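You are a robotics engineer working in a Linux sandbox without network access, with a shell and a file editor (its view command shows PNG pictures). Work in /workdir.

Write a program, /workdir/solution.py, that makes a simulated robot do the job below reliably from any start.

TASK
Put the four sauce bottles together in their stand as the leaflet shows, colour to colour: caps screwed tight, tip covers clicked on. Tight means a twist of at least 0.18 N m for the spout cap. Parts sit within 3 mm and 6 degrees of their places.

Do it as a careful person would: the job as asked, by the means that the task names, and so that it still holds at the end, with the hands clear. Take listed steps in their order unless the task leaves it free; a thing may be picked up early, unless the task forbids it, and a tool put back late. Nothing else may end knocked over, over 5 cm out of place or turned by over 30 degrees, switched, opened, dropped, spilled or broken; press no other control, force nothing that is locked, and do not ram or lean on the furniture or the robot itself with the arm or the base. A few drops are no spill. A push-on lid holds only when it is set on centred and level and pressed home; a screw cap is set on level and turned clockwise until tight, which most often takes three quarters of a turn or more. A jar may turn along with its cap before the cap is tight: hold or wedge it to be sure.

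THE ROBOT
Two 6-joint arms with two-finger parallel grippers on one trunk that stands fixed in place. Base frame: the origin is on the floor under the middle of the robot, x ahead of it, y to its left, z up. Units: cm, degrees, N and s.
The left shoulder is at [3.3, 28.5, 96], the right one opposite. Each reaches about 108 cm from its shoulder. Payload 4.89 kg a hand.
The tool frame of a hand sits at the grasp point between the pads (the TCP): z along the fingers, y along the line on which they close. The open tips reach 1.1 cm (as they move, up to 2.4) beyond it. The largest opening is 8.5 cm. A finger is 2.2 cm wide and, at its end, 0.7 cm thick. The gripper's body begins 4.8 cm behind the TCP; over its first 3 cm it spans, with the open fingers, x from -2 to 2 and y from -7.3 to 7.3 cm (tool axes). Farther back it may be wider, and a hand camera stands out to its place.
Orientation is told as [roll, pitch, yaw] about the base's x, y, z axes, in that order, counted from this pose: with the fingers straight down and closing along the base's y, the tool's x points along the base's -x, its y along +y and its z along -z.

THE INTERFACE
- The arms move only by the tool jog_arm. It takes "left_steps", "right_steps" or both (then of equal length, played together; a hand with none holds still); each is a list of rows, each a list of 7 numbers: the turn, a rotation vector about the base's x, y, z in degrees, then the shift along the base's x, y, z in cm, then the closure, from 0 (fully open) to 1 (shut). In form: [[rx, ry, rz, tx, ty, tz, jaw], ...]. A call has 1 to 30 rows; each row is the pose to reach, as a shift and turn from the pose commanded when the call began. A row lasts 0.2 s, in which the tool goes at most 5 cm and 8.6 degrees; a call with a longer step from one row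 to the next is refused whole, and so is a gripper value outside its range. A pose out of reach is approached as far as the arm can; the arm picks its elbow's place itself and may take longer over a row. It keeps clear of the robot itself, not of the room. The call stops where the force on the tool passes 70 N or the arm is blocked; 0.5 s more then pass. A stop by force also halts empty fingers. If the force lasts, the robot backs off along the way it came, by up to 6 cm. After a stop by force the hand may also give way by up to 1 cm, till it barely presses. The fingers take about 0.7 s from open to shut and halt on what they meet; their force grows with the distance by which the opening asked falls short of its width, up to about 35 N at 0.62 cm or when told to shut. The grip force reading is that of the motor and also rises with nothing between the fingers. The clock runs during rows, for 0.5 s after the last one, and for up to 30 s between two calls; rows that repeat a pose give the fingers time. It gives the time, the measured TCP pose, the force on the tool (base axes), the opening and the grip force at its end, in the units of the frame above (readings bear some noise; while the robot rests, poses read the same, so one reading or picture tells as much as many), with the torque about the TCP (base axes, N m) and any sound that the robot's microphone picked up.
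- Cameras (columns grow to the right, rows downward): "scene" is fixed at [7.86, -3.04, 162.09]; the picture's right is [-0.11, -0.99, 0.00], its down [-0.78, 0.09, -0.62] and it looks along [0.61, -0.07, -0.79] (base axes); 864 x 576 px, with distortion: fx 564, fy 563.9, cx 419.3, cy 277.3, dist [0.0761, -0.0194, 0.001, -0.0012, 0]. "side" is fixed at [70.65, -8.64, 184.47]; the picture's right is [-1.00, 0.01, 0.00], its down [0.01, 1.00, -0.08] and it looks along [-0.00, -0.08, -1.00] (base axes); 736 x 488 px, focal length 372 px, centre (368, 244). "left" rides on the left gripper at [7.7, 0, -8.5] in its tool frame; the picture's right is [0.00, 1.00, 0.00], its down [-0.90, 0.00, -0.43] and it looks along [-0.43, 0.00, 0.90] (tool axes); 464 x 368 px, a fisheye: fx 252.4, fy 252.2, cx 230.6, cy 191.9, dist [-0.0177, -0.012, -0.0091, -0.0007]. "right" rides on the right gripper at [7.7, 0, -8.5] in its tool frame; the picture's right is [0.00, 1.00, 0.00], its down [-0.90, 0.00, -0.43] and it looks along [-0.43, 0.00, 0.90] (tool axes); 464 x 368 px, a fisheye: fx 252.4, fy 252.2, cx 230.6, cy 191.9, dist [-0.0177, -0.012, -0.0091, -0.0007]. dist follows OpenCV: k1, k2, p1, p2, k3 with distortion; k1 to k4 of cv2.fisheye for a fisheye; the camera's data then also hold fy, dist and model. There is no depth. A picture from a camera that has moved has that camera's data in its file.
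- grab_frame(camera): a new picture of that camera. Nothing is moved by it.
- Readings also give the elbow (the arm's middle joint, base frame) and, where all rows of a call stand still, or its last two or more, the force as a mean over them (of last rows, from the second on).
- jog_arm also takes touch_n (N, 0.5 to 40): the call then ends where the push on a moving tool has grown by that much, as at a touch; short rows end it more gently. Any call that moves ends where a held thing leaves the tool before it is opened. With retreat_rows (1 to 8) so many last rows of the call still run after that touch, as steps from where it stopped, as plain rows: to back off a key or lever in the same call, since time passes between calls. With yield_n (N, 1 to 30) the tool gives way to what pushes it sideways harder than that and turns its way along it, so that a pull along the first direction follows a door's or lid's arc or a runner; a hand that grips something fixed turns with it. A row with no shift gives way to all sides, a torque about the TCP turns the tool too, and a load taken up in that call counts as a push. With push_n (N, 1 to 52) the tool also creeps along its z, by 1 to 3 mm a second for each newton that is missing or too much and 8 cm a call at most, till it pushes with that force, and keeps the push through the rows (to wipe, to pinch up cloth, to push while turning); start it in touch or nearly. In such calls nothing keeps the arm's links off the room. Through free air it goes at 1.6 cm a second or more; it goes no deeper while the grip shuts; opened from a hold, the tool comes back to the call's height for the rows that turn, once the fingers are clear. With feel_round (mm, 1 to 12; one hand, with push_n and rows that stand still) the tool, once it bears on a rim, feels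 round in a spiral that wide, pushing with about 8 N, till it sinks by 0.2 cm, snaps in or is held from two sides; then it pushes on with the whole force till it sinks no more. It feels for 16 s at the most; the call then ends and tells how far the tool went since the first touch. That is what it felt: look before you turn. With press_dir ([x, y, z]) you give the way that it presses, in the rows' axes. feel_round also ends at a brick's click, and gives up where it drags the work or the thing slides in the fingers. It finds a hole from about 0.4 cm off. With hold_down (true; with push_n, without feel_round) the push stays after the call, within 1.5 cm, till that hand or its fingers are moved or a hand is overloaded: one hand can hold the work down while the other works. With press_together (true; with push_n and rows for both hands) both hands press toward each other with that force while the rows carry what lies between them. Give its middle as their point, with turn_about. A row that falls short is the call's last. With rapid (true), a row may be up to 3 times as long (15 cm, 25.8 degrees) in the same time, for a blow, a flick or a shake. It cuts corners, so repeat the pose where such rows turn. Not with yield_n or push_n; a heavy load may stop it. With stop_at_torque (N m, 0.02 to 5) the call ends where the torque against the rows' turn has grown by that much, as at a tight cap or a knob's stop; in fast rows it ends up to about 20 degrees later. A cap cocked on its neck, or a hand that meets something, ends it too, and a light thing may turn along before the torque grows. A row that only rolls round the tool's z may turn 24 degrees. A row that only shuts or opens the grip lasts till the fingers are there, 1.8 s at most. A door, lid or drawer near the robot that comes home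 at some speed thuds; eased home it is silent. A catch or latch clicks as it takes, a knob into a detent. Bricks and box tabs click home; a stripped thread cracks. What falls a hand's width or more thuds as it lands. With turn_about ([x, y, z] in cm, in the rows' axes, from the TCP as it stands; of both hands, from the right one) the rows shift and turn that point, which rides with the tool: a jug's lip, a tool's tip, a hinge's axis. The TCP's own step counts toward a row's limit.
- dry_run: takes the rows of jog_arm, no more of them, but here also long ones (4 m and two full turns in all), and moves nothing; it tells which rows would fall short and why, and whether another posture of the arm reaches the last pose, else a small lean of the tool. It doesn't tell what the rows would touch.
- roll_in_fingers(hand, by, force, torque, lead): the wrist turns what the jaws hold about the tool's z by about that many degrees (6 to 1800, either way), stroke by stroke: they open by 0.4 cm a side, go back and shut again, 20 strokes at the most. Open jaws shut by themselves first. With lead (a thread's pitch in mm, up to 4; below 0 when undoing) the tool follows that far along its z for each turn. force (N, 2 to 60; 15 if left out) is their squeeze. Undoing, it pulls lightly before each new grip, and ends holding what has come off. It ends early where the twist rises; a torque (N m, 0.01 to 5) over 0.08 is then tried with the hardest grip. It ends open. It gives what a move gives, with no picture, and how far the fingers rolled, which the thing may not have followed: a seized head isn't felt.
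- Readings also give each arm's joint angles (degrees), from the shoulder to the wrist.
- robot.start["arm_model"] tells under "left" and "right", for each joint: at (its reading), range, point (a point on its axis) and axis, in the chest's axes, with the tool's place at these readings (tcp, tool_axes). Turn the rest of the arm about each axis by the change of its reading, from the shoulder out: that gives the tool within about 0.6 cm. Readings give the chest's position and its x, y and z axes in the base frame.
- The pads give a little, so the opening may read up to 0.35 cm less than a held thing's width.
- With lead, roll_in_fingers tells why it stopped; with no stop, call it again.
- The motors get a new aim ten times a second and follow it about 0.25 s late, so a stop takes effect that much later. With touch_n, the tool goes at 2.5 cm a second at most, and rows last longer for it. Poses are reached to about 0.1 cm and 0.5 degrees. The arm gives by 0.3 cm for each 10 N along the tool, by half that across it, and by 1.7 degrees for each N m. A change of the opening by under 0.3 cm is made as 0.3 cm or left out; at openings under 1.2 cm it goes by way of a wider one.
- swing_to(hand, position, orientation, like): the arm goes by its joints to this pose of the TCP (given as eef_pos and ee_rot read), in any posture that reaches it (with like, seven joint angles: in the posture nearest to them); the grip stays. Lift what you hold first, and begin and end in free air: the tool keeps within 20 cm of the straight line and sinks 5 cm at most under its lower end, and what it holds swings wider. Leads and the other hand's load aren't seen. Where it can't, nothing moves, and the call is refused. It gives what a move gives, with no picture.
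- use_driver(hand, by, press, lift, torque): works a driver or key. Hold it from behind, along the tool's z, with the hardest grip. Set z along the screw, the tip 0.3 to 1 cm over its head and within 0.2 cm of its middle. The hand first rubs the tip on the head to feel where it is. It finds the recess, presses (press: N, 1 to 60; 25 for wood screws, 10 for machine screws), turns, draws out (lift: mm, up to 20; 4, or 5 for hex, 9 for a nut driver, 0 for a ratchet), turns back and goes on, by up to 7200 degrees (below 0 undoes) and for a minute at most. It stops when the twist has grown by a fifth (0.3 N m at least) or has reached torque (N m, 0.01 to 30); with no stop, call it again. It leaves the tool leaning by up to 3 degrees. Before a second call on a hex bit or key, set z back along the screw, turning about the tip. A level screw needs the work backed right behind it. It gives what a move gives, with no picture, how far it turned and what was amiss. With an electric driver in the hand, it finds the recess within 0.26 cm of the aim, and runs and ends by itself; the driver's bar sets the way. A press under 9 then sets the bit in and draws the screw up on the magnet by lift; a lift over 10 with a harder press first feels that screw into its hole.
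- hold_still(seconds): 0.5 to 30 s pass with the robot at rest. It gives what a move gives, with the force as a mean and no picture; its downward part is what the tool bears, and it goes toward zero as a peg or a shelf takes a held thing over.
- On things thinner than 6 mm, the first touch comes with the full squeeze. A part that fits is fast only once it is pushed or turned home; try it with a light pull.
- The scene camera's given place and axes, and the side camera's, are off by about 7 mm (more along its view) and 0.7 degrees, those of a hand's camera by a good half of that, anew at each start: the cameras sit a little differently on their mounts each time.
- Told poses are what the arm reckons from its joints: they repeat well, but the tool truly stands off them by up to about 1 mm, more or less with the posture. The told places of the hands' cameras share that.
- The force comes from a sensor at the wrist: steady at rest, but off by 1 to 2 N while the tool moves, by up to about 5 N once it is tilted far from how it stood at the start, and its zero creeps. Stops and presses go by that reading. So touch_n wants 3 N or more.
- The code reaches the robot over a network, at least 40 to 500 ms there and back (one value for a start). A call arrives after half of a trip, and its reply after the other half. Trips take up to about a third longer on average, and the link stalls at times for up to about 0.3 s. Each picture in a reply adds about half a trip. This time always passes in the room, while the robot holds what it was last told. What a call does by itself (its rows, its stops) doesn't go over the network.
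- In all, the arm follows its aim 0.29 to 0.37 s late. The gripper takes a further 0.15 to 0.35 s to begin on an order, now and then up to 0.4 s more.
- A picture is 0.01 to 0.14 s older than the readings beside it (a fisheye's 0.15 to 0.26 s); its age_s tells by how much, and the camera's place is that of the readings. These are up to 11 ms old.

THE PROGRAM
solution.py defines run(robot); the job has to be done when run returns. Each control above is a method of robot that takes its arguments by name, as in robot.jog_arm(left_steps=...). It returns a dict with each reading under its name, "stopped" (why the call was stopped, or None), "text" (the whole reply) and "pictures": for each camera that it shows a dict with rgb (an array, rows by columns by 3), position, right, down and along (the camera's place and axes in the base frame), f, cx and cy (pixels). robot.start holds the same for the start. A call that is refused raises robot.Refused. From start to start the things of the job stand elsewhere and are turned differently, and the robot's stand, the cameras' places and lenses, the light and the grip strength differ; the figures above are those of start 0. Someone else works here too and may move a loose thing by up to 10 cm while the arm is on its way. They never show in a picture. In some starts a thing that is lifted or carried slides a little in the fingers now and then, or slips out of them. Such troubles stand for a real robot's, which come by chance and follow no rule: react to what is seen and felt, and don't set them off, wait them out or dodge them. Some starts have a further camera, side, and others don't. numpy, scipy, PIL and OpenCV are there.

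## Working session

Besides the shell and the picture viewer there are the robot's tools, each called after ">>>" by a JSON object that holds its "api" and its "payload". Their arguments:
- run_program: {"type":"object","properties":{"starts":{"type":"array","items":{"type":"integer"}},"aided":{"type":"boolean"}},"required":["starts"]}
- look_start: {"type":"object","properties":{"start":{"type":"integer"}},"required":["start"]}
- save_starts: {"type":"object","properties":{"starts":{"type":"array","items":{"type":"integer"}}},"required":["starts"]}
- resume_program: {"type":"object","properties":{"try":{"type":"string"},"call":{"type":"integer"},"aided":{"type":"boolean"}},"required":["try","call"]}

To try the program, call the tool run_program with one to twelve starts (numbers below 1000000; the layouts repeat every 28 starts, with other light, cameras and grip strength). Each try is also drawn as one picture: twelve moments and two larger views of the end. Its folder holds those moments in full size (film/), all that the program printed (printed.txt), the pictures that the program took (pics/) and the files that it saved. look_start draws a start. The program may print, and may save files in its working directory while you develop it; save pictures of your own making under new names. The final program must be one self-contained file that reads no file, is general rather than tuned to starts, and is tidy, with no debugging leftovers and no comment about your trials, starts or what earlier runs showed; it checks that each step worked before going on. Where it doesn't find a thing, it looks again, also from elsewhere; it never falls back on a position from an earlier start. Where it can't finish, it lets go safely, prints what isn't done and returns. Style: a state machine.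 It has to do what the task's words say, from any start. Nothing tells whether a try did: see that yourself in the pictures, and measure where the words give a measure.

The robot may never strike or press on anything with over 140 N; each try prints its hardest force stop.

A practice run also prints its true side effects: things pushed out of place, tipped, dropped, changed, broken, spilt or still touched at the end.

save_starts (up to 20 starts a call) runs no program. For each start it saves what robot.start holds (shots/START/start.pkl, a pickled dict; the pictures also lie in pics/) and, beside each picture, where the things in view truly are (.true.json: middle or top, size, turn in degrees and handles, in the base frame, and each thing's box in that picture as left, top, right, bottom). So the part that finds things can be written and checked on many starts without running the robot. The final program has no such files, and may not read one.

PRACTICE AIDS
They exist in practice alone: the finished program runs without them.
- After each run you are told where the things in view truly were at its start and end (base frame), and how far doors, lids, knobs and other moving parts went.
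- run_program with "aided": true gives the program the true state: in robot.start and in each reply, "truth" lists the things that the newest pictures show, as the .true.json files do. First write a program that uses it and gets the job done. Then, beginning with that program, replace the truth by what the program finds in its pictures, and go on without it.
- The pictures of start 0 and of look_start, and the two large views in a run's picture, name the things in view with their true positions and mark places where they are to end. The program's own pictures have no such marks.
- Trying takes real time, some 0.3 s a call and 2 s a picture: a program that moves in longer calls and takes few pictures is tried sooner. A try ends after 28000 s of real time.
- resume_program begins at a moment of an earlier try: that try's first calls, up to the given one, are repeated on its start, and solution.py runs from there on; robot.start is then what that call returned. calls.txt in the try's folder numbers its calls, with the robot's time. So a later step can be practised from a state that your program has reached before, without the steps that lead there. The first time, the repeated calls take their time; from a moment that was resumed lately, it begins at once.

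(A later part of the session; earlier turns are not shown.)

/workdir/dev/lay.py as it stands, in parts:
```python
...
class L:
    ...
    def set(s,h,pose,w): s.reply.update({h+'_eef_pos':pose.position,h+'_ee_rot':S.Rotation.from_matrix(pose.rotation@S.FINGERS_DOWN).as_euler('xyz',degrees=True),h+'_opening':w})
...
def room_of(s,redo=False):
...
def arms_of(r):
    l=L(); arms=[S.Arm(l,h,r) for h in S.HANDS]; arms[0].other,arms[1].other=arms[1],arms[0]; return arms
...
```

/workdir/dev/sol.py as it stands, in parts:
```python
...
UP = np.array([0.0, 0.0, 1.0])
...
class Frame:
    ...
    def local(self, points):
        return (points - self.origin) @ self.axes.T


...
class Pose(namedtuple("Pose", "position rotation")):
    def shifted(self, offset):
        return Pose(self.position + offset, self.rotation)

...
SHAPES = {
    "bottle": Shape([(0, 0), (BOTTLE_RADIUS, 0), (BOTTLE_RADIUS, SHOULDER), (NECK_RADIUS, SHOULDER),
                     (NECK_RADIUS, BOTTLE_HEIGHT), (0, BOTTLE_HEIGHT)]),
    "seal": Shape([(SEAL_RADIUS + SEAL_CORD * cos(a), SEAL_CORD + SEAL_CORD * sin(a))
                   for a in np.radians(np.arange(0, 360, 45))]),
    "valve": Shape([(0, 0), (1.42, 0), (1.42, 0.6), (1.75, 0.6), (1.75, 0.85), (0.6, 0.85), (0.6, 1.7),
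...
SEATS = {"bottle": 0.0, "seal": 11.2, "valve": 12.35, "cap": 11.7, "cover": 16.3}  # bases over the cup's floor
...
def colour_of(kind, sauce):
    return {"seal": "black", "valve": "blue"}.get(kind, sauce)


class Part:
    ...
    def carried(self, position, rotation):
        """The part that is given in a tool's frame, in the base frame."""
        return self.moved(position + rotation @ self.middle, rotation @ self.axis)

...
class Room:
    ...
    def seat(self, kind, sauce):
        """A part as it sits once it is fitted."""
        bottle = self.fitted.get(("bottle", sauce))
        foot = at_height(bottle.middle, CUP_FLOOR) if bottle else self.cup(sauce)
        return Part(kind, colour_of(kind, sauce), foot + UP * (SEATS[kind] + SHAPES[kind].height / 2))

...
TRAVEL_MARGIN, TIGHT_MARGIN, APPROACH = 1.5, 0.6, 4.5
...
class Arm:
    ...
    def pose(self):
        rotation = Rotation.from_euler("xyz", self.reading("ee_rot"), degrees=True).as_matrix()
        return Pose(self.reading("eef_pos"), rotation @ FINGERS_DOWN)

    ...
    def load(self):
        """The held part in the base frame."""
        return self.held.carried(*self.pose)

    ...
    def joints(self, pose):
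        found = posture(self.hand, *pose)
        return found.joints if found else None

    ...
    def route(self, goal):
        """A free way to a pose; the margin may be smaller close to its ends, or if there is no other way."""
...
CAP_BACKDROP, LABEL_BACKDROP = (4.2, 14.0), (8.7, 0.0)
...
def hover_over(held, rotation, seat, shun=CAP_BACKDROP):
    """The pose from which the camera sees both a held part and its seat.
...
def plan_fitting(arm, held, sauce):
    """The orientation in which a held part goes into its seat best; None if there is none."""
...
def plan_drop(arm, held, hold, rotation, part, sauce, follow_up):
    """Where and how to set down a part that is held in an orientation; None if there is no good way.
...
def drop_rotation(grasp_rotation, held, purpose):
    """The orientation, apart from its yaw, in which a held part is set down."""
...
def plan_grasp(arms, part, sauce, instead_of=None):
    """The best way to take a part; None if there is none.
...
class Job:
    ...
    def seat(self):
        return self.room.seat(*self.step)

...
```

View /workdir/tmp/a.png

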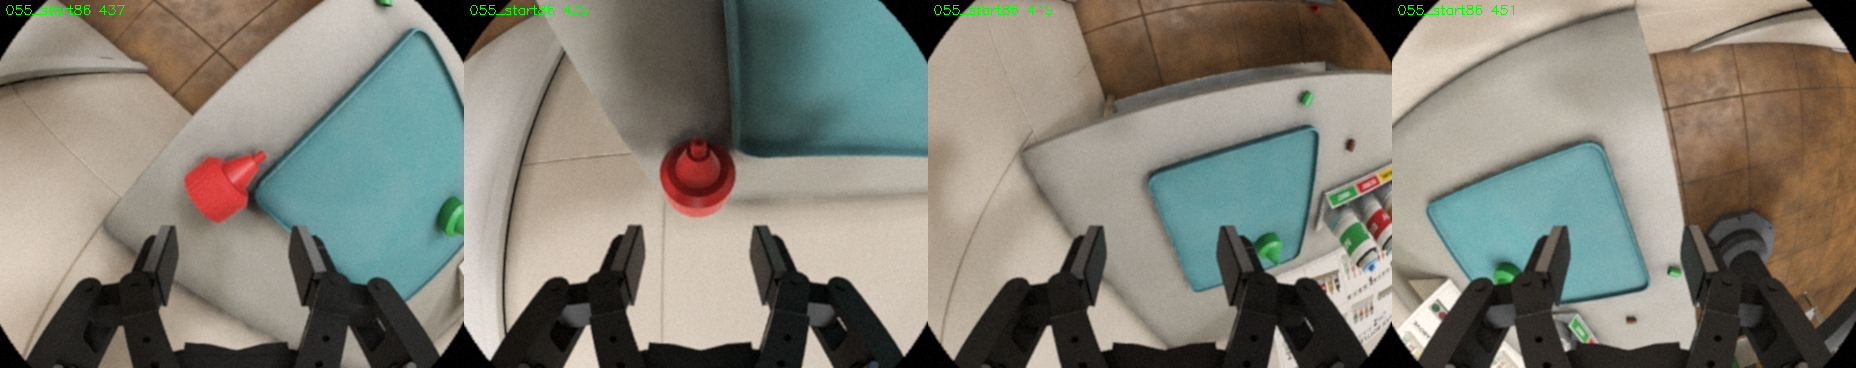

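```bash
cd /workdir/dev; cat > carry.py <<'E'
"carry.py make|test starts: all carries of a layout; how high and how near the edge the load goes"
from lay import *
from sol import *
def make(s):
    r=pickle.loads(pickle.dumps(room_of(s)[0])); r.failed_grasps=[]; arms=arms_of(r); out=[]
    for kind in SEATS:
        for sauce in r.order:
            P=[p for p in r.loose if p.kind==kind and p.colour==colour_of(kind,sauce)]; p=P[0]
            for n in range(4):
                g=plan_grasp(arms,p,sauce); r.loose.remove(p)
                if not g: break
                if g.purpose=='fit': goal=hover_over(g.held,plan_fitting(g.arm,g.held,sauce),r.seat(kind,sauce),LABEL_BACKDROP)
                else: d=plan_drop(g.arm,g.held,g.hold,drop_rotation(g.pose.rotation,g.held,g.purpose),p,sauce,g.purpose=='move'); goal=d.pose.shifted(UP*APPROACH)
                out.append(pickle.dumps((r,g.arm.hand,g.approach,g.hold.width,g.held,goal,g.purpose)))
                if g.purpose=='fit': break
                p=d.part; r.loose.append(p)
            r.fitted[kind,sauce]=r.seat(kind,sauce)
    pickle.dump(out,open(f'/workdir/tmp/carry{s}.pkl','wb'))
def test(s,R):
    for b in pickle.load(open(f'/workdir/tmp/carry{s}.pkl','rb')):
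        r,h,start,w,held,goal,purpose=pickle.loads(b); arm=[a for a in arms_of(r) if a.hand==h][0]; arm.link.set(h,start,w); arm.held=held; arm.opening=0; t=time.time()
        try: path=arm.route(goal)
        except Setback as e: print(s,held,purpose,e); continue
        L=[held.carried(*q) for q in path]; H=np.array([l.lowest-72 for l in L]); D=np.array([r.table.local(l.middle)[:2].min() for l in L])
        J=np.array([arm.joints(q) for q in [start]+path]); p=np.minimum(0.45*np.exp(-D/(0.7*H+1)),1)
        R.setdefault((held.kind,purpose=='fit'),[]).append([p.mean()*100,H.mean(),H.max(),D.min(),len(path),np.abs(np.diff(J,axis=0)).max(),time.time()-t])
import copyreg
copyreg.pickle(S.Shape,lambda x:(eval,("__import__('sol').SHAPES[%r]"%min(S.SHAPES,key=lambda k:abs(S.SHAPES[k].height-x.height)),)))
R={}
for s in map(int,sys.argv[2:]):
    if 'make' in sys.argv[1]: make(s)
    test(s,R)
print('risk% meanH maxH minD rows dJ secs')
for k,v in sorted(R.items()): v=np.array(v); print(k,len(v),v.mean(0),'worst',v[:,0].max().round(),v[:,3].min().round(),v[:,5].max().round())
print('all',np.mean([x[0] for v in R.values() for x in v]),sum(map(len,R.values())))
E
(./py carry.py make 28 30 32 34 36 38 40 > /workdir/tmp/l1.txt 2>&1 & ./py carry.py make 43 45 47 49 51 53 54 > /workdir/tmp/l2.txt 2>&1; wait); cat /workdir/tmp/l1.txt /workdir/tmp/l2.txt
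```

```text
risk% meanH maxH minD rows dJ secs
('bottle', True) 28 [ 9.08 13.31 16.15 11.51 18.5   5.28  0.06] worst 19.0 1.0 8.0
('cap', False) 27 [ 4.82  8.95 11.76 13.47 24.07  6.2   0.15] worst 21.0 4.0 9.0
('cap', True) 28 [ 7.99 15.67 19.8  16.71 14.36  4.33  0.07] worst 14.0 9.0 7.0
('cover', False) 13 [ 5.26  9.45 11.75 13.3  29.38  6.92  0.19] worst 11.0 8.0 9.0
('cover', True) 28 [16.27 14.76 21.59  7.85 28.21  6.87  0.06] worst 27.0 1.0 9.0
('seal', True) 28 [ 9.04 15.59 18.02 12.26 17.86  5.29  0.09] worst 12.0 8.0 6.0
('valve', False) 5 [ 4.25  7.26  7.89 13.03 13.8   5.91  0.03] worst 7.0 8.0 8.0
('valve', True) 28 [ 9.66 14.43 18.   13.06 14.39  4.43  0.07] worst 17.0 3.0 7.0
all 9.064904352198345 185
risk% meanH maxH minD rows dJ secs
('bottle', False) 3 [ 9.91 12.28 15.02  9.67 21.    6.32  0.1 ] worst 12.0 7.0 7.0
('bottle', True) 28 [ 7.53 13.12 15.88 13.66 18.11  5.47  0.06] worst 16.0 3.0 8.0
('cap', False) 29 [ 7.21  9.52 12.78  9.94 25.31  6.38  0.16] worst 15.0 -0.0 11.0
('cap', True) 28 [ 9.51 16.07 20.09 15.   14.61  4.88  0.08] worst 16.0 9.0 7.0
('cover', False) 11 [ 9.2  11.2  13.42  9.53 28.91  6.95  0.08] worst 14.0 5.0 8.0
('cover', True) 28 [17.88 13.94 21.03  6.67 29.36  6.91  0.07] worst 42.0 -5.0 9.0
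('seal', True) 28 [ 9.41 15.97 18.   12.19 19.    5.35  0.1 ] worst 11.0 8.0 7.0
('valve', False) 5 [ 4.15  9.1  10.3  14.13 15.6   6.48  0.05] worst 10.0 9.0 9.0
('valve', True) 28 [ 9.6  14.6  18.   13.29 14.36  4.65  0.07] worst 17.0 3.0 7.0
all 9.952888055058333 188
```

```bash
cd /workdir; ls; ls dev dev/src; cmp solution.py dev/sol.py; wc -l dev/src/*; cat dev/src/6_arm*
```

```text
dev
pics
runs
shots
solution.py
start0
tmp
dev:
__pycache__
ba.py
build.sh
carry.py
crop.py
drops.py
ends.py
ev.py
full.py
harness.py
hk_drop.py
hk_seal.py
kin.py
lay.py
learnhand.py
m.py
mont.py
nud.sh
p.sh
pics.py
probe.py
py
sol.py
src
sub.py
t.sh
tr.py
use.sh
vis.py
z.py

dev/src:
1_base.py
2_parts.py
3_vision.py
4_survey.py
5_fits.py
6_arm.py
7_plan.py
8_job.py
   226 dev/src/1_base.py
   252 dev/src/2_parts.py
   189 dev/src/3_vision.py
   221 dev/src/4_survey.py
   399 dev/src/5_fits.py
   300 dev/src/6_arm.py
   298 dev/src/7_plan.py
   542 dev/src/8_job.py
  2427 total


# --------------------------------------------------------------------------- moving the arms

PARKED = {"right": Pose(np.array([30.0, -55.0, 112.0]), aim(0)), "left": Pose(np.array([30.0, 55.0, 112.0]), aim(0))}
PARKED_ARMS = {hand: np.vstack([posture(hand, *pose).balls, placed(np.array(HAND_BODY), *pose)]) + [0, 0, 0, 1.5]
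               for hand, pose in PARKED.items()}
ROW_SHIFT, ROW_TURN, ROW_ROLL, ROWS_PER_CALL = 3.5, 7.0, 18.0, 20
TRAVEL_MARGIN, TIGHT_MARGIN, APPROACH = 1.5, 0.6, 4.5


class Link:
    """The robot, its newest readings, and the sounds that it has heard."""

    def __init__(self, robot):
        self.robot, self.reply, self.sounds = robot, robot.start, []

    def jog(self, **arguments):
        try:
            self.reply = self.robot.jog_arm(**arguments)
        except self.robot.Refused as refusal:
            raise Setback(f"a move was refused: {refusal}") from None
        self.sounds += [line for line in self.reply["text"].splitlines() if line.startswith("heard")]

    def heard(self, sound):
        return any(sound in line for line in self.sounds)


def line(start, goal, step=ROW_SHIFT):
    """Poses along the straight way between two poses."""
    distance, angle = start.gap(goal)
    count = int(max(distance / step, angle / ROW_TURN)) + 1
    rotation, shift = turn_vector(goal.rotation @ start.rotation.T), goal.position - start.position
    return [Pose(start.position + shift * share, turn(rotation * share) @ start.rotation)
            for share in np.arange(1, count + 1) / count]


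class Arm:
    """One arm with its gripper and its camera."""

    def __init__(self, link, hand, room):
        self.link, self.hand, self.room = link, hand, room
        self.other = self.lens = None
        self.opening = FULL_OPENING
        self.held = self.held_width = None

    def reading(self, name):
        return np.array(self.link.reply[f"{self.hand}_{name}"], float)

    @property
    def pose(self):
        rotation = Rotation.from_euler("xyz", self.reading("ee_rot"), degrees=True).as_matrix()
        return Pose(self.reading("eef_pos"), rotation @ FINGERS_DOWN)

    @property
    def stance(self):
        """The present posture, brought within the joint ranges that plans keep to."""
        return posture(self.hand, *self.pose, nearest=True)

    @property
    def width(self):
        return float(self.reading("opening"))

    @property
    def load(self):
        """The held part in the base frame."""
        return self.held.carried(*self.pose)

    def torque_about(self, axis):
        """The torque on the hand about an upright axis."""
        lever = (self.pose.position - axis) / 100
        return (self.reading("wrist_torque") + np.cross(lever, self.reading("wrist_force")))[2]

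    def joints(self, pose):
        found = posture(self.hand, *pose)
        return found.joints if found else None

    # ---- room to move

    def balls(self, pose, opening, held=None, nearest=False):
        """The arm, the hand and what it holds as balls; None if the pose is out of reach."""
        found = posture(self.hand, *pose, nearest)
        if found is None:
            return None
        outline = hand_balls(round(opening, 1))
        return np.vstack([found.balls, placed(np.vstack([outline, held.balls()]) if held else outline, *pose)])

    def clearance(self, poses, opening, held=None, skip=(), other=None):
        """For each pose the free distance to things and to the ground; other is the other arm unless it is parked."""
        bodies = [self.balls(pose, opening, held) for pose in poses]
        if any(body is None for body in bodies):
            return np.full((2, len(poses)), -np.inf)
        points, radii = np.array(bodies)[..., :3], bodies[0][:, 3]
        other = PARKED_ARMS[self.other.hand] if other is None else other
        things = np.min([self.room.to_things(points, skip), norm(points * FLAT) - TRUNK_RADIUS,
                         (norm(points[..., None, :] - other[:, :3]) - other[:, 3]).min(-1) - 0.7], 0)
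        return np.array([(things - radii).min(-1), (self.room.to_ground(points) - radii).min(-1)])

    def body(self):
        return self.balls(self.pose, self.width, self.held, nearest=True)

    def joint_path(self, poses):
        """Poses at most a row apart that lead through the given ones with even joint speeds."""
        path = []
        for start, goal in zip(poses, poses[1:]):
            first, last = self.joints(start), self.joints(goal)
            rough = [pose_of(self.hand, joints) for joints in np.linspace(first, last, 9)]
            gaps = np.array([a.gap(b) for a, b in zip(rough, rough[1:])]).max(0) / (ROW_SHIFT, ROW_TURN)
            if gaps.max() > 1e-3:
                between = np.linspace(first, last, int(gaps.max() * 8) + 2)[1:-1]
                path += [pose_of(self.hand, joints) for joints in between] + [goal, goal]
        return path or [poses[-1]]

    def raised(self, pose, level):
        """A pose lifted until hand and load are above a level, and drawn in as far as the reach asks."""
        body = self.balls(pose, self.width, self.held)
        rise = max(level - (body[:, 2] - body[:, 3]).min(), 0)
        inward = unit((ARM_BASE[self.hand] - pose.position) * FLAT)
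        candidates = (pose.shifted(UP * rise + inward * pull) for pull in np.arange(0, 25, 1.5))
        return next((candidate for candidate in candidates if self.joints(candidate) is not None), pose)

    def detours(self, start, goal):
        """Lists of poses to go by, the plainest first."""
        if norm((goal.position - start.position) * FLAT) < 7.5 and start.gap(goal)[1] < 25:
            yield []
        cruise = max([part.middle[2] + part.shape.size for part in self.room.loose] + [78.0]) + 1.5
        for level in sorted({cruise} | {level for level in (83.0, 88.0, 93.0, 97.0, 102.0) if level > cruise}):
            yield [self.raised(start, level), self.raised(goal, level)]
        for level, back in product((cruise, 93.0, 102.0), (8.0, 16.0)):
            vias = [self.raised(start, level), self.raised(goal, level)]
            for way in (-self.room.stand.v, unit((ARM_BASE[self.hand] - goal.position) * FLAT)):
                drawn = [via.shifted(way * back) for via in vias]
                for middle in (drawn[:1], drawn[1:], drawn):
                    yield [vias[0], *middle, vias[1]]
                yield [vias[0], drawn[1], goal.shifted(way * back)]
                yield [start.shifted(way * back), drawn[0], vias[1]]

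    def route(self, goal):
        """A free way to a pose; the margin may be smaller close to its ends, or if there is no other way."""
        start = pose_of(self.hand, self.stance.joints)
        lead_in = line(self.pose, start) if self.joints(self.pose) is None else []
        if self.joints(start) is None or self.joints(goal) is None:
            raise Setback(f"the {self.hand} arm does not reach its place")
        if self.room.stand is None:
            return lead_in + self.joint_path([start, goal])
        opening, other = max(self.width, self.opening), self.other.body()
        for margin, vias in product((TRAVEL_MARGIN, TIGHT_MARGIN), self.detours(start, goal)):
            if any(self.joints(via) is None for via in vias):
                continue
            path = self.joint_path([start, *vias, goal])
            fine = [start] + [pose for a, b in zip([start] + path, path) for pose in line(a, b, 1.8)]
            free = self.clearance(fine, opening, self.held, other=other).min(0)
            run = np.cumsum([0] + [norm(b.position - a.position) for a, b in zip(fine, fine[1:])])
            needed = np.minimum(np.minimum(free[0] + 0.1 * run, free[-1] + 0.1 * (run[-1] - run)) - 0.3, margin)
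            if np.isfinite(free).all() and (free >= needed).all():
                return lead_in + path
        raise Setback(f"the {self.hand} arm has no free way")

    # ---- moves

    def jog(self, rows, **options):
        """Play rows of (turn, shift); tells why they were stopped, if they were."""
        closure = 1 - self.opening / FULL_OPENING
        steps = [[float(value) for value in (*rotation, *shift, closure)] for rotation, shift in rows]
        self.link.jog(**{f"{self.hand}_steps": steps}, **options)
        if self.held and self.width < self.held_width - 0.45:
            raise Setback(f"the {self.held} has slipped")
        return self.link.reply["stopped"]

    def follow(self, path, **options):
        for first in range(0, len(path), ROWS_PER_CALL):
            position, rotation = self.pose
            stop = self.jog([(turn_vector(pose.rotation @ rotation.T), pose.position - position)
                             for pose in path[first:first + ROWS_PER_CALL]], **options)
            if stop:
                return stop
        return None

    def shift(self, offset, step=2.0, **options):
        """Move by an offset from the pose that was last commanded."""
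        count = min(int(norm(offset) / step) + 1, 28)
        return self.jog([(np.zeros(3), offset * min(n / count, 1)) for n in range(1, count + 2)], **options)

    def back_off(self, offset):
        """Move clear of a contact; a stop on the way does not keep the hand there."""
        goal = self.pose.shifted(offset)
        if self.shift(offset):
            self.follow(line(self.pose, goal, 2.0))

    def glide(self, goal, touch=6.0):
        """Go straight to a pose, gently; tells whether it was reached without a touch."""
        self.follow(line(self.pose, goal, 1.5) + [goal], touch_n=touch)
        return self.pose.gap(goal)[0] < 0.3

    def settle(self, goal):
        """Go to a pose close by, as exactly as the arm can."""
        for _ in range(2):
            distance, angle = self.pose.gap(goal)
            if distance < 0.08 and angle < 0.6:
                break
            if self.follow(line(self.pose, goal, 2.0) + [goal]):
                raise Setback(f"the {self.hand} hand met something")
        if np.greater(self.pose.gap(goal), (0.6, 4)).any():
            raise Setback(f"the {self.hand} hand did not get to its place")

    def travel(self, goal, opening=None):
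        if opening is not None:
            self.opening = opening
        for _ in range(2):
            stop = self.follow(self.route(goal) + [goal])
            if stop and "held thing" not in stop:
                raise Setback(f"the {self.hand} arm was stopped on its way: {stop}")
            distance, angle = self.pose.gap(goal)
            if distance < 0.5 and angle < 2:
                return
        raise Setback(f"the {self.hand} arm did not get to its place")

    def room_to_turn(self, axis, way):
        """How far the hand can turn about an upright axis, counterclockwise if way is 1 and clockwise if it is -1."""
        start, before = self.pose, self.stance.joints
        skip = [part for part in self.room.parts if norm((part.middle - axis) * FLAT) < 1]
        for angle in range(10, 330, 10):
            pose = start.turned(UP * way * angle, axis)
            joints = self.joints(pose)
            if (joints is None or abs(joints[5]) > JOINT_RANGE[5, 1] - 6 or abs(joints - before).max() > 30
                    or self.clearance([pose], max(self.width, self.opening), skip=skip).min() < 0.1):
                break
            before = joints
        return angle - 10

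    def twist(self, angle, axis, step=None, **options):
        """Turn about an upright axis; tells why it was stopped, if it was."""
        step = step or (ROW_ROLL if self.pose.lean < 1.8 else ROW_TURN)
        for part in np.diff(np.linspace(0, angle, int(abs(angle) / step / 27) + 2)):
            count = int(abs(part) / step) + 1
            pivot = [float(value) for value in (axis - self.pose.position) * FLAT]
            stop = self.jog([(UP * part * min(n / count, 1), np.zeros(3)) for n in range(1, count + 3)],
                            turn_about=pivot, **options)
            if stop:
                return stop
        return None

    def feel_down(self, depth, step=0.12, force=4):
        """Go down by up to a depth; tells whether the hand or its load has touched something."""
        return bool(self.shift(-UP * depth, step, touch_n=force))

    def withdraw(self):
        """Move up and back, out of the place where the fingers have worked."""
        self.back_off(APPROACH * unit(UP - self.pose.rotation[:, 2]))

    def park(self):
        if self.pose.gap(PARKED[self.hand])[0] > 2:
            self.travel(PARKED[self.hand])

    def grip(self, opening):
        self.opening = opening
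        self.jog([(np.zeros(3), np.zeros(3))] * 3)

    def release(self, opening):
        self.held = None
        self.grip(opening)

    def still_holds(self):
        """Shut the fingers again; tells whether they find something between them."""
        self.held_width = 0.0
        self.grip(0.0)
        self.held_width = self.width
        return self.width > 0.2

    # ---- pictures

    def picture(self):
        return self.link.robot.grab_frame(camera=self.hand)["pictures"][self.hand]

    def look(self):
        return View(self.picture(), self.lens, self.width)

    def look_at(self, point, spots, skip=(), side=None):
        """Look at a point from a free place that puts it at one of some spots of the tool frame.

        If side is given, the camera is to look down at a slant from that side.
        """
        outward, now = azimuth_of(point - ARM_BASE[self.hand]), self.stance.joints
        leans = [(0, 0)] + [(lean, outward + off) for lean in (15, 30, 45) for off in (0, -50, 50)]
        options = []
        for (rank, spot), (lean, toward), yaw in product(enumerate(spots), leans, range(0, 360, 30)):
            rotation = aim(yaw, lean, toward)
            pose = Pose(point - rotation @ spot, rotation)
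            joints = self.joints(pose)
            if joints is not None:
                cost = rank + lean / 20 + abs(joints[5]) / 120 + abs(joints - now).max() / 200
                cost += (abs(angle_between(pose.eye - point, UP) - 22) if side is None
                         else 2 * angle_between(pose.eye - point, 0.55 * side + UP)) / 25
                options.append((cost, len(options), pose))
        for _, _, pose in sorted(options):
            if (self.clearance([pose], FULL_OPENING, self.held, other=self.other.body()).min() > TRAVEL_MARGIN
                    and not self.room.hides(pose.eye, point, skip)):
                self.travel(pose, None if self.held else max(self.opening, 6.0))
                return self.look()
        raise Setback(f"the {self.hand} hand has no place to look from")
```

```bash
cd /workdir/dev; cat src/7_plan*; cat carry.py
```

```text
# --------------------------------------------------------------------------- planning grasps

# A way to take a part: the most that it is good for, the height of the pads over the part's base, the width
# there, the opening to come with, how far the tips reach past that point, and by how much they close askew of
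# straight across. With holds that stop short of the point, the fingers feel their way further down.
# The uses are "fit", "raise" (stand it up on a free spot) and "move" (lay it down where it is easier to take).
Hold = namedtuple("Hold", "use height width opening depth skew", defaults=[0])
HOLDS = {kind: [Hold(*hold) for hold in holds] for kind, holds in {
    "bottle": [("fit", 12.4, 3.4, 5.5, 0.7), ("raise", 9.3, 5.0, 7.4, 1.2), ("raise", 9.3, 5.0, 6.2, 1.2),
               ("move", 6.0, 5.0, 6.6, 0.9), ("move", 2.5, 5.0, 6.6, 0.9)],
    "seal": [("fit", 0.25, 0.75, 1.6, 0.25), ("fit", 0.25, 0.75, 1.8, -0.1), ("move", 0.25, 4.4, 5.6, -0.1),
             ("raise", 0.25, 0.5, 2.0, -1.3, 90)],
    "valve": [("fit", 1.55, 1.2, 3.0, 0.42), ("raise", 0.72, 3.5, 4.8, 0.5), ("move", 0.72, 3.5, 4.1, 0.3),
              ("move", 0.72, 3.3, 4.2, 0.6, 50), ("move", 0.6, 3.1, 4.0, 0.8, 90)],
    "cap": [("fit", 1.5, 4.5, 5.7, 0.9), ("move", 1.1, 4.8, 6.2, 0.9, 26), ("move", 4.1, 2.2, 3.6, 0.6),
            ("move", 4.1, 2.2, 3.8, 0.6, 40)],
    "cover": [("fit", 0.95, 1.32, 2.7, 0.58), ("move", 0.9, 1.8, 3.0, 0.5, 90), ("move", 0.9, 1.9, 3.2, 0.5, 25),
              ("move", 0.9, 2.1, 3.3, 0.5, 55), ("move", 0.9, 2.1, 3.2, 0.5, 72), ("move", 0.9, 2.1, 3.2, 0.5, 40),
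              ("move", 0.9, 1.8, 2.8, -0.3, 90), ("move", 0.9, 1.3, 2.4, -0.3)],
}.items()}
RIGHTS_ITSELF = {"bottle": 0, "seal": 50, "valve": 50, "cap": 25, "cover": 0}  # from this tilt, when let go
MOST_LEAN, GROUND_GAP, THING_GAP = 55.0, 0.1, 0.15
# Where the held part hovers for the last look: how far over the top of what it goes on, and how far beside it.
HOVER = {"bottle": (1.5, 0.0), "seal": (4.0, 3.0), "valve": (4.0, 2.5), "cap": (4.5, 2.7), "cover": (2.2, 4.0)}
CAP_BACKDROP, LABEL_BACKDROP = (4.2, 14.0), (8.7, 0.0)
# How a seal is tilted to go on, and its way: how far past the neck, and how far the finger tips are over the rim.
SEAL_DIP, SEAL_PATH = 12.0, ((0.55, 3.0), (0.55, 0.15), (-0.25, 0.15))
TOPS = {"bottle": 3.8, "seal": 13.0, "valve": 13.0, "cap": 14.3, "cover": 17.25}  # over the cup's floor

Grasp = namedtuple("Grasp", "arm hold pose approach held purpose cost")
Drop = namedtuple("Drop", "pose part")


def tidied(part):
    """The part with a tilt that is within the noise of a plain one set to that."""
    for tilt in (0, 90, 180):
        if abs(part.tilt - tilt) < LEAST_TILT:
            return part.moved(part.middle, sin(radians(tilt)) * unit(part.axis * FLAT) + cos(radians(tilt)) * UP)
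    return part


def orientations(part, hold, level):
    """Tool orientations whose pads fit a hold; level is a direction to count from for an upright part."""
    first = unit(np.cross(part.axis, UP)) if abs(part.axis[2]) < 0.999 else level
    if hold.skew:
        angles = {hold.skew, 180 - hold.skew, 180 + hold.skew, 360 - hold.skew}
        closings = [turn(UP * angle) @ first for angle in angles]
    else:
        closings = [turn(part.axis * angle) @ first for angle in range(0, 360, 15)]
    for closing in closings:
        if abs(closing[2]) < 0.52:
            for pitch in span(60, 7.5):
                forward = turn(closing * pitch) @ unit(closing * closing[2] - UP)
                yield np.array([np.cross(closing, forward), closing, forward]).T


def grip_pose(part, hold, rotation, side, room, skip):
    """The pose with a hold's point between the pads and the fingers clear of all else; None if there is none."""
    point = part.point(hold.height) + rotation[:, 1] * side * SEAL_OFFSET
    tip = reach_of_tips(hold.width)
    fingers = np.vstack([hand_balls(round(hold.width + 0.3, 1)), hand_balls(hold.opening)])
    fingers = fingers[fingers[:, 2] > -4]
    in_line = rotation[:, 2] @ part.axis < -0.997
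    aside, rise = grid(span(0 if in_line else 0.8, 0.2), np.arange(0, 0.9, 0.08)).T[..., None]
    positions = point - rotation[:, 2] * (tip - hold.depth) + aside * rotation[:, 0] + rise * UP
    off_middle, _, along = ((point - positions) @ rotation).T
    usable = (np.abs(off_middle) <= 0.85) & (tip - along >= min(0.6 * hold.depth, 0.33, hold.depth - 0.1))
    positions = positions[usable][np.argsort((np.abs(off_middle) + 2 * rise[:, 0])[usable])]
    points = positions[:, None] + fingers[:, :3] @ rotation.T
    obstacles = [(room.to_ground, GROUND_GAP)] + [(part.distance, GROUND_GAP)] * (part.kind != "seal")
    for distance, gap in obstacles + [(partial(room.to_things, skip=skip), THING_GAP)]:
        free = (distance(points) - fingers[:, 3]).min(1) >= gap
        if not free.any():
            return None
        positions, points = positions[free], points[free]
    return Pose(positions[0], rotation)


def centred(held, hold, side):
    """A part in the tool frame, as the closing pads have lined it up."""
    axis = held.axis if hold.skew else unit(held.axis * [1, 0, 1])
    point = held.point(hold.height) * [1, 0, 1] - [0, side * SEAL_OFFSET, 0]
    return held.moved(point + axis * (held.shape.height / 2 - hold.height), axis)


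def strain(joints):
    """A cost for joints near the ends of their ranges."""
    spare = np.minimum(joints - JOINT_RANGE[:, 0], JOINT_RANGE[:, 1] - joints)
    return np.maximum(1 - spare / 12, 0).sum() * 1.5 + abs(joints[5]) / 200


def upright(rotation, held):
    """The nearest tool orientation in which a held part's axis points up."""
    return turn(swing(rotation @ held.axis, UP)) @ rotation


def hover_over(held, rotation, seat, shun=CAP_BACKDROP):
    """The pose from which the camera sees both a held part and its seat.

    The line of sight past a cover keeps off a circle (radius, height) round the seat that has its colour.
    """
    over, beside = HOVER[held.kind]
    height = TOPS[held.kind] + over + held.shape.height / 2
    away, sight = -unit(rotation[:, 0] * FLAT), rotation @ (held.middle - CAMERA_PLACE)
    if held.kind == "cover":
        beside = max(beside, shun[0] + (height - shun[1]) * (sight @ away) / min(sight[2], -1))
    middle = at_height(seat.middle, CUP_FLOOR + height) + away * beside * (rotation[2, 0] > -0.3)
    return Pose(middle - rotation @ held.middle, rotation)


def over_cover(rotation, cover):
    """The pose in which the shut finger tips, pointing straight down, touch a fitted cover."""
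    return Pose(cover.top + UP * reach_of_tips(0.0), plumb(rotation))


def hook_poses(seal, rotation, seat):
    """Poses that dip the free side of a held seal behind the bottle's rim, and then draw it against the neck."""
    free_side = unit(rotation @ (seal.middle * [0, 1, 0]) * FLAT)
    rotation = turn(np.cross(UP, free_side) * SEAL_DIP) @ rotation
    tips = placed(hand_balls(HOLDS["seal"][0].width), 0, rotation)[:, 2].min()
    hooked = Pose(at_height(seat.middle - rotation @ seal.middle, CUP_FLOOR + BOTTLE_HEIGHT - tips), rotation)
    return [hooked.shifted(free_side * ahead + UP * over) for ahead, over in SEAL_PATH]


def plan_fitting(arm, held, sauce):
    """The orientation in which a held part goes into its seat best; None if there is none."""
    room, options = arm.room, []
    seat = room.seat(held.kind, sauce)
    for yaw in range(0, 360, 15):
        rotation = upright(aim(room.stand.yaw + yaw), held)
        final, hover = Pose(seat.middle - rotation @ held.middle, rotation), hover_over(held, rotation, seat)
        poses = [final, hover]
        if held.kind == "cover":
            poses += [hover_over(held, rotation, seat, LABEL_BACKDROP), over_cover(rotation, seat).shifted(UP * 3)]
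        if held.kind == "seal":
            poses += hook_poses(held, rotation, seat)
        joints = [arm.joints(pose) for pose in poses]
        if all(entry is not None for entry in joints):
            off_front = angle_between((rotation[:, 0] - 2 * rotation[:, 2]) * FLAT, -room.stand.v)
            options.append((max(map(strain, joints)) + off_front / 60, yaw, final, hover))
    width = HOLDS[held.kind][0].opening
    for _, _, final, hover in sorted(options):
        if (arm.clearance([final, hover], width, skip=room.stack(sauce)).min() > 0.4
                and arm.clearance([hover], width, held).min() > 0.8):
            return final.rotation
    return None


def free_spots(room, part):
    """Places with much room round them that the right hand reaches from straight above, the best first."""
    spots = table_map(room, TABLE_TOP)[::5, ::5]
    spots[..., 2] = room.floor_under(spots)
    free = np.minimum(room.to_things(spots + UP, [part]), room.to_steps(spots) + 1.5)
    free = np.minimum(free, room.inside_table(spots) - 1.5)
    reach = norm((spots - ARM_BASE["right"]) * FLAT)
    score = np.minimum(free, 8) + 3 - norm((spots - part.middle) * FLAT) / 40 - np.maximum(reach - 74, 0) / 8
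    return peaks(score * (free > part.shape.radius + 2.2) * (reach > 48) * (reach < 86), spots, 0, 5)[:8]


def plan_drop(arm, held, hold, rotation, part, sauce, follow_up):
    """Where and how to set down a part that is held in an orientation; None if there is no good way.

    With follow_up it must be possible to take the part from there and get on with it.
    """
    for spot in free_spots(arm.room, part):
        options = []
        for yaw in range(0, 360, 20):
            turned = turn(UP * yaw) @ rotation
            pose = Pose(spot - turned @ held.middle, turned)
            body = placed(np.vstack([hand_balls(hold.opening), hand_balls(round(hold.width, 1)), held.balls()]), *pose)
            pose = pose.shifted(UP * (spot[2] + GROUND_GAP - (body[:, 2] - body[:, 3]).min()))
            joints = arm.joints(pose)
            if joints is not None:
                top_end = (turned @ held.axis) * FLAT
                options.append((strain(joints) - top_end @ unit(ARM_BASE["right"] - spot), yaw, pose))
        tried = 0
        for _, _, pose in sorted(options):
            things, ground = arm.clearance([pose, pose.shifted(UP * APPROACH)], hold.opening, held, [part]).min(1)
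            if things < 1.0 or ground < 0:
                continue
            lying = held.carried(*pose)
            if lying.tilt <= RIGHTS_ITSELF[part.kind] + 1:
                lying = lying.moved(lying.point(0) + UP * lying.shape.height / 2, UP)
            lying = lying.resting_on(spot[2])
            if not follow_up or plan_grasp([arm if arm.hand == "right" else arm.other], lying, sauce, part):
                return Drop(pose, lying)
            tried += 1
            if tried == 3:
                break
    return None


def drop_rotation(grasp_rotation, held, purpose):
    """The orientation, apart from its yaw, in which a held part is set down."""
    if purpose != "raise":
        return grasp_rotation
    rotation = upright(FINGERS_DOWN, held)
    excess = max(angle_between(rotation[:, 2], -UP) - MOST_LEAN, 0)
    return turn(unit(np.cross(rotation[:, 2], -UP)) * excess) @ rotation


def purposes(part, hold, rotation):
    """What a grasp can be used for, with a cost for each."""
    slant, firm = angle_between(rotation[:, 2], -part.axis), hold.use != "move"
    if part.kind == "seal" and firm and (part.tilt < 60 if hold.skew else slant > 30):
        return  # only a seal on edge offers its faces, and a finger enters the ring only from about straight ahead
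    if hold.use == "fit" and slant <= {"cover": MOST_LEAN, "seal": 4}.get(part.kind, 1):
        yield "fit", (slant / 40) ** 2 + (1.5 if rotation[:, 0] @ part.axis < -0.2 else 0)
    if firm and slant <= MOST_LEAN + RIGHTS_ITSELF[part.kind]:
        lever = abs(hold.height - BULK[part.kind])
        yield "raise", 6 + lever + (min(slant, MOST_LEAN) / 40) ** 2 + max(slant - MOST_LEAN, 0) / 12
    elif firm and part.tilt > 150 and slant < MOST_LEAN + 100:
        yield "raise", 6 + slant / 20
    if part.tilt > 10 or not firm:
        yield "move", 20


def plan_grasp(arms, part, sauce, instead_of=None):
    """The best way to take a part; None if there is none.

    instead_of is the part's present self when this looks ahead to a place where it is to be laid.
    """
    room, skip, part = arms[0].room, [part, instead_of], tidied(part)
    options = []
    for rank, hold in enumerate(HOLDS[part.kind]):
        sides = (1, -1) if part.kind == "seal" and hold.use == "fit" else (0,)
        for rotation in orientations(part, hold, room.table.v):
            cost = 2 * rank + (angle_between(rotation[:, 2], -UP) / 40) ** 2 + 6 * abs(rotation[2, 1])
            if part.kind == "seal":
                cost += 3 * abs(rotation[:, 1] @ room.table.u)
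            for (purpose, extra), arm, side in product(purposes(part, hold, rotation), arms, sides):
                if purpose != "move" or not instead_of:
                    total = cost + extra + (2 if arm.hand == "left" else 0)
                    options.append((total, len(options), arm, hold, rotation, side, purpose))
    best = None
    for cost, _, arm, hold, rotation, side, purpose in sorted(options):
        if best and cost >= best.cost:
            break
        if arm.joints(Pose(part.point(hold.height) - rotation[:, 2] * 1.5, rotation)) is None:
            continue
        pose = grip_pose(part, hold, rotation, side, room, skip)
        if pose is None:
            continue
        approach = pose.shifted(APPROACH * unit(UP - rotation[:, 2]))
        things, ground = arm.clearance(line(approach, pose, 1.2) + [approach], hold.opening, skip=skip).min(1)
        if things < THING_GAP or ground < 0.05:
            continue
        cost += 3 * max(1.2 - things, 0) + max(strain(arm.joints(entry)) for entry in (pose, approach))
        cost += abs(arm.joints(approach) - arm.stance.joints).max() / 150
        cost += abs((part.point(hold.height) - pose.position) @ rotation[:, 0])
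        cost += sum(3 * (failed.hold == hold) + 2 * (failed.arm is arm) for failed in room.failed_grasps
                    if np.less(failed.pose.gap(pose), (4.0, 25)).all())
        if best and cost >= best.cost:
            continue
        held = centred(part.relative_to(*pose), hold, side)
        if purpose == "fit":
            possible = plan_fitting(arm, held, sauce) is not None
        else:
            possible = plan_drop(arm, held, hold, drop_rotation(rotation, held, purpose), instead_of or skip[0], sauce,
                                 follow_up=purpose == "move")
        if possible:
            best = Grasp(arm, hold, pose, approach, held, purpose, cost)
    return best


# The hand that holds a bottle comes from the front, leaning over its camera; the other twists the cap from above.
BODY_HEIGHT, BODY_OPENING, BODY_GRIP, STROKE = 79.8, 5.8, 4.6, 60.0
Teamwork = namedtuple("Teamwork", "holder body before twister skirt above")


def plan_tightening(arms, sauce):
    """How one hand can hold a bottle while the other twists its cap; None if they cannot."""
    room, hold = arms[0].room, HOLDS["cap"][0]
    cap, stack, overreach = room.seat("cap", sauce), room.stack(sauce), reach_of_tips(hold.width) - hold.depth
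    bottles = [part for part in room.parts if part.kind == "bottle"]  # their cups keep them clear of the fingers
    for holder, twister in (arms, arms[::-1]):
        for lean, depth in product((62, 68, 56), (1.2, 1.5)):
            rotation = aim(room.stand.yaw + 90, lean, room.stand.yaw + 90)
            body = Pose(at_height(cap.middle, BODY_HEIGHT) - room.stand.v * depth, rotation)
            before = body.shifted(-7 * rotation[:, 2])
            if holder.clearance(line(before, body, 1.5) + [before], BODY_OPENING, skip=stack + bottles).min() < 0.1:
                continue
            outward, options = azimuth_of(cap.middle - ARM_BASE[twister.hand]), []
            for slant, off, flip in product(range(0, 41, 5), range(0, 360, 15), (0, 180)):
                rotation = aim(outward + off + flip, slant, outward + off)
                skirt = Pose(cap.point(hold.height) - rotation[:, 2] * overreach, rotation)
                poses = [skirt.turned(-UP * angle, cap.middle) for angle in np.linspace(0, STROKE + 15, 6)]
                poses += [pose.shifted(UP * 6) for pose in poses[::5]]
                joints = [twister.joints(pose) for pose in poses]
                if all(entry is not None for entry in joints) and np.abs(np.diff(joints[:6], axis=0)).max() < 40:
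                    options.append((slant / 15 + max(map(strain, joints)), len(options), poses))
            holding = holder.balls(body, BODY_OPENING)
            for _, _, poses in sorted(options):
                if twister.clearance(poses, hold.opening, skip=stack, other=holding).min() > 0.2:
                    return Teamwork(holder, body, before, twister, poses[0], poses[6])
    return None
"carry.py make|test starts: all carries of a layout; how high and how near the edge the load goes"
from lay import *
from sol import *
def make(s):
    r=pickle.loads(pickle.dumps(room_of(s)[0])); r.failed_grasps=[]; arms=arms_of(r); out=[]
    for kind in SEATS:
        for sauce in r.order:
            P=[p for p in r.loose if p.kind==kind and p.colour==colour_of(kind,sauce)]; p=P[0]
            for n in range(4):
                g=plan_grasp(arms,p,sauce); r.loose.remove(p)
                if not g: break
                if g.purpose=='fit': goal=hover_over(g.held,plan_fitting(g.arm,g.held,sauce),r.seat(kind,sauce),LABEL_BACKDROP)
                else: d=plan_drop(g.arm,g.held,g.hold,drop_rotation(g.pose.rotation,g.held,g.purpose),p,sauce,g.purpose=='move'); goal=d.pose.shifted(UP*APPROACH)
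                out.append(pickle.dumps((r,g.arm.hand,g.approach,g.hold.width,g.held,goal,g.purpose)))
                if g.purpose=='fit': break
                p=d.part; r.loose.append(p)
            r.fitted[kind,sauce]=r.seat(kind,sauce)
    pickle.dump(out,open(f'/workdir/tmp/carry{s}.pkl','wb'))
def test(s,R):
    for b in pickle.load(open(f'/workdir/tmp/carry{s}.pkl','rb')):
        r,h,start,w,held,goal,purpose=pickle.loads(b); arm=[a for a in arms_of(r) if a.hand==h][0]; arm.link.set(h,start,w); arm.held=held; arm.opening=0; t=time.time()
        try: path=arm.route(goal)
        except Setback as e: print(s,held,purpose,e); continue
        L=[held.carried(*q) for q in path]; H=np.array([l.lowest-72 for l in L]); D=np.array([r.table.local(l.middle)[:2].min() for l in L])
        J=np.array([arm.joints(q) for q in [start]+path]); p=np.minimum(0.45*np.exp(-D/(0.7*H+1)),1)
        R.setdefault((held.kind,purpose=='fit'),[]).append([p.mean()*100,H.mean(),H.max(),D.min(),len(path),np.abs(np.diff(J,axis=0)).max(),time.time()-t])
import copyreg
copyreg.pickle(S.Shape,lambda x:(eval,("__import__('sol').SHAPES[%r]"%min(S.SHAPES,key=lambda k:abs(S.SHAPES[k].height-x.height)),)))
R={}
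for s in map(int,sys.argv[2:]):
    if 'make' in sys.argv[1]: make(s)
    test(s,R)
print('risk% meanH maxH minD rows dJ secs')
for k,v in sorted(R.items()): v=np.array(v); print(k,len(v),v.mean(0),'worst',v[:,0].max().round(),v[:,3].min().round(),v[:,5].max().round())
print('all',np.mean([x[0] for v in R.values() for x in v]),sum(map(len,R.values())))
```

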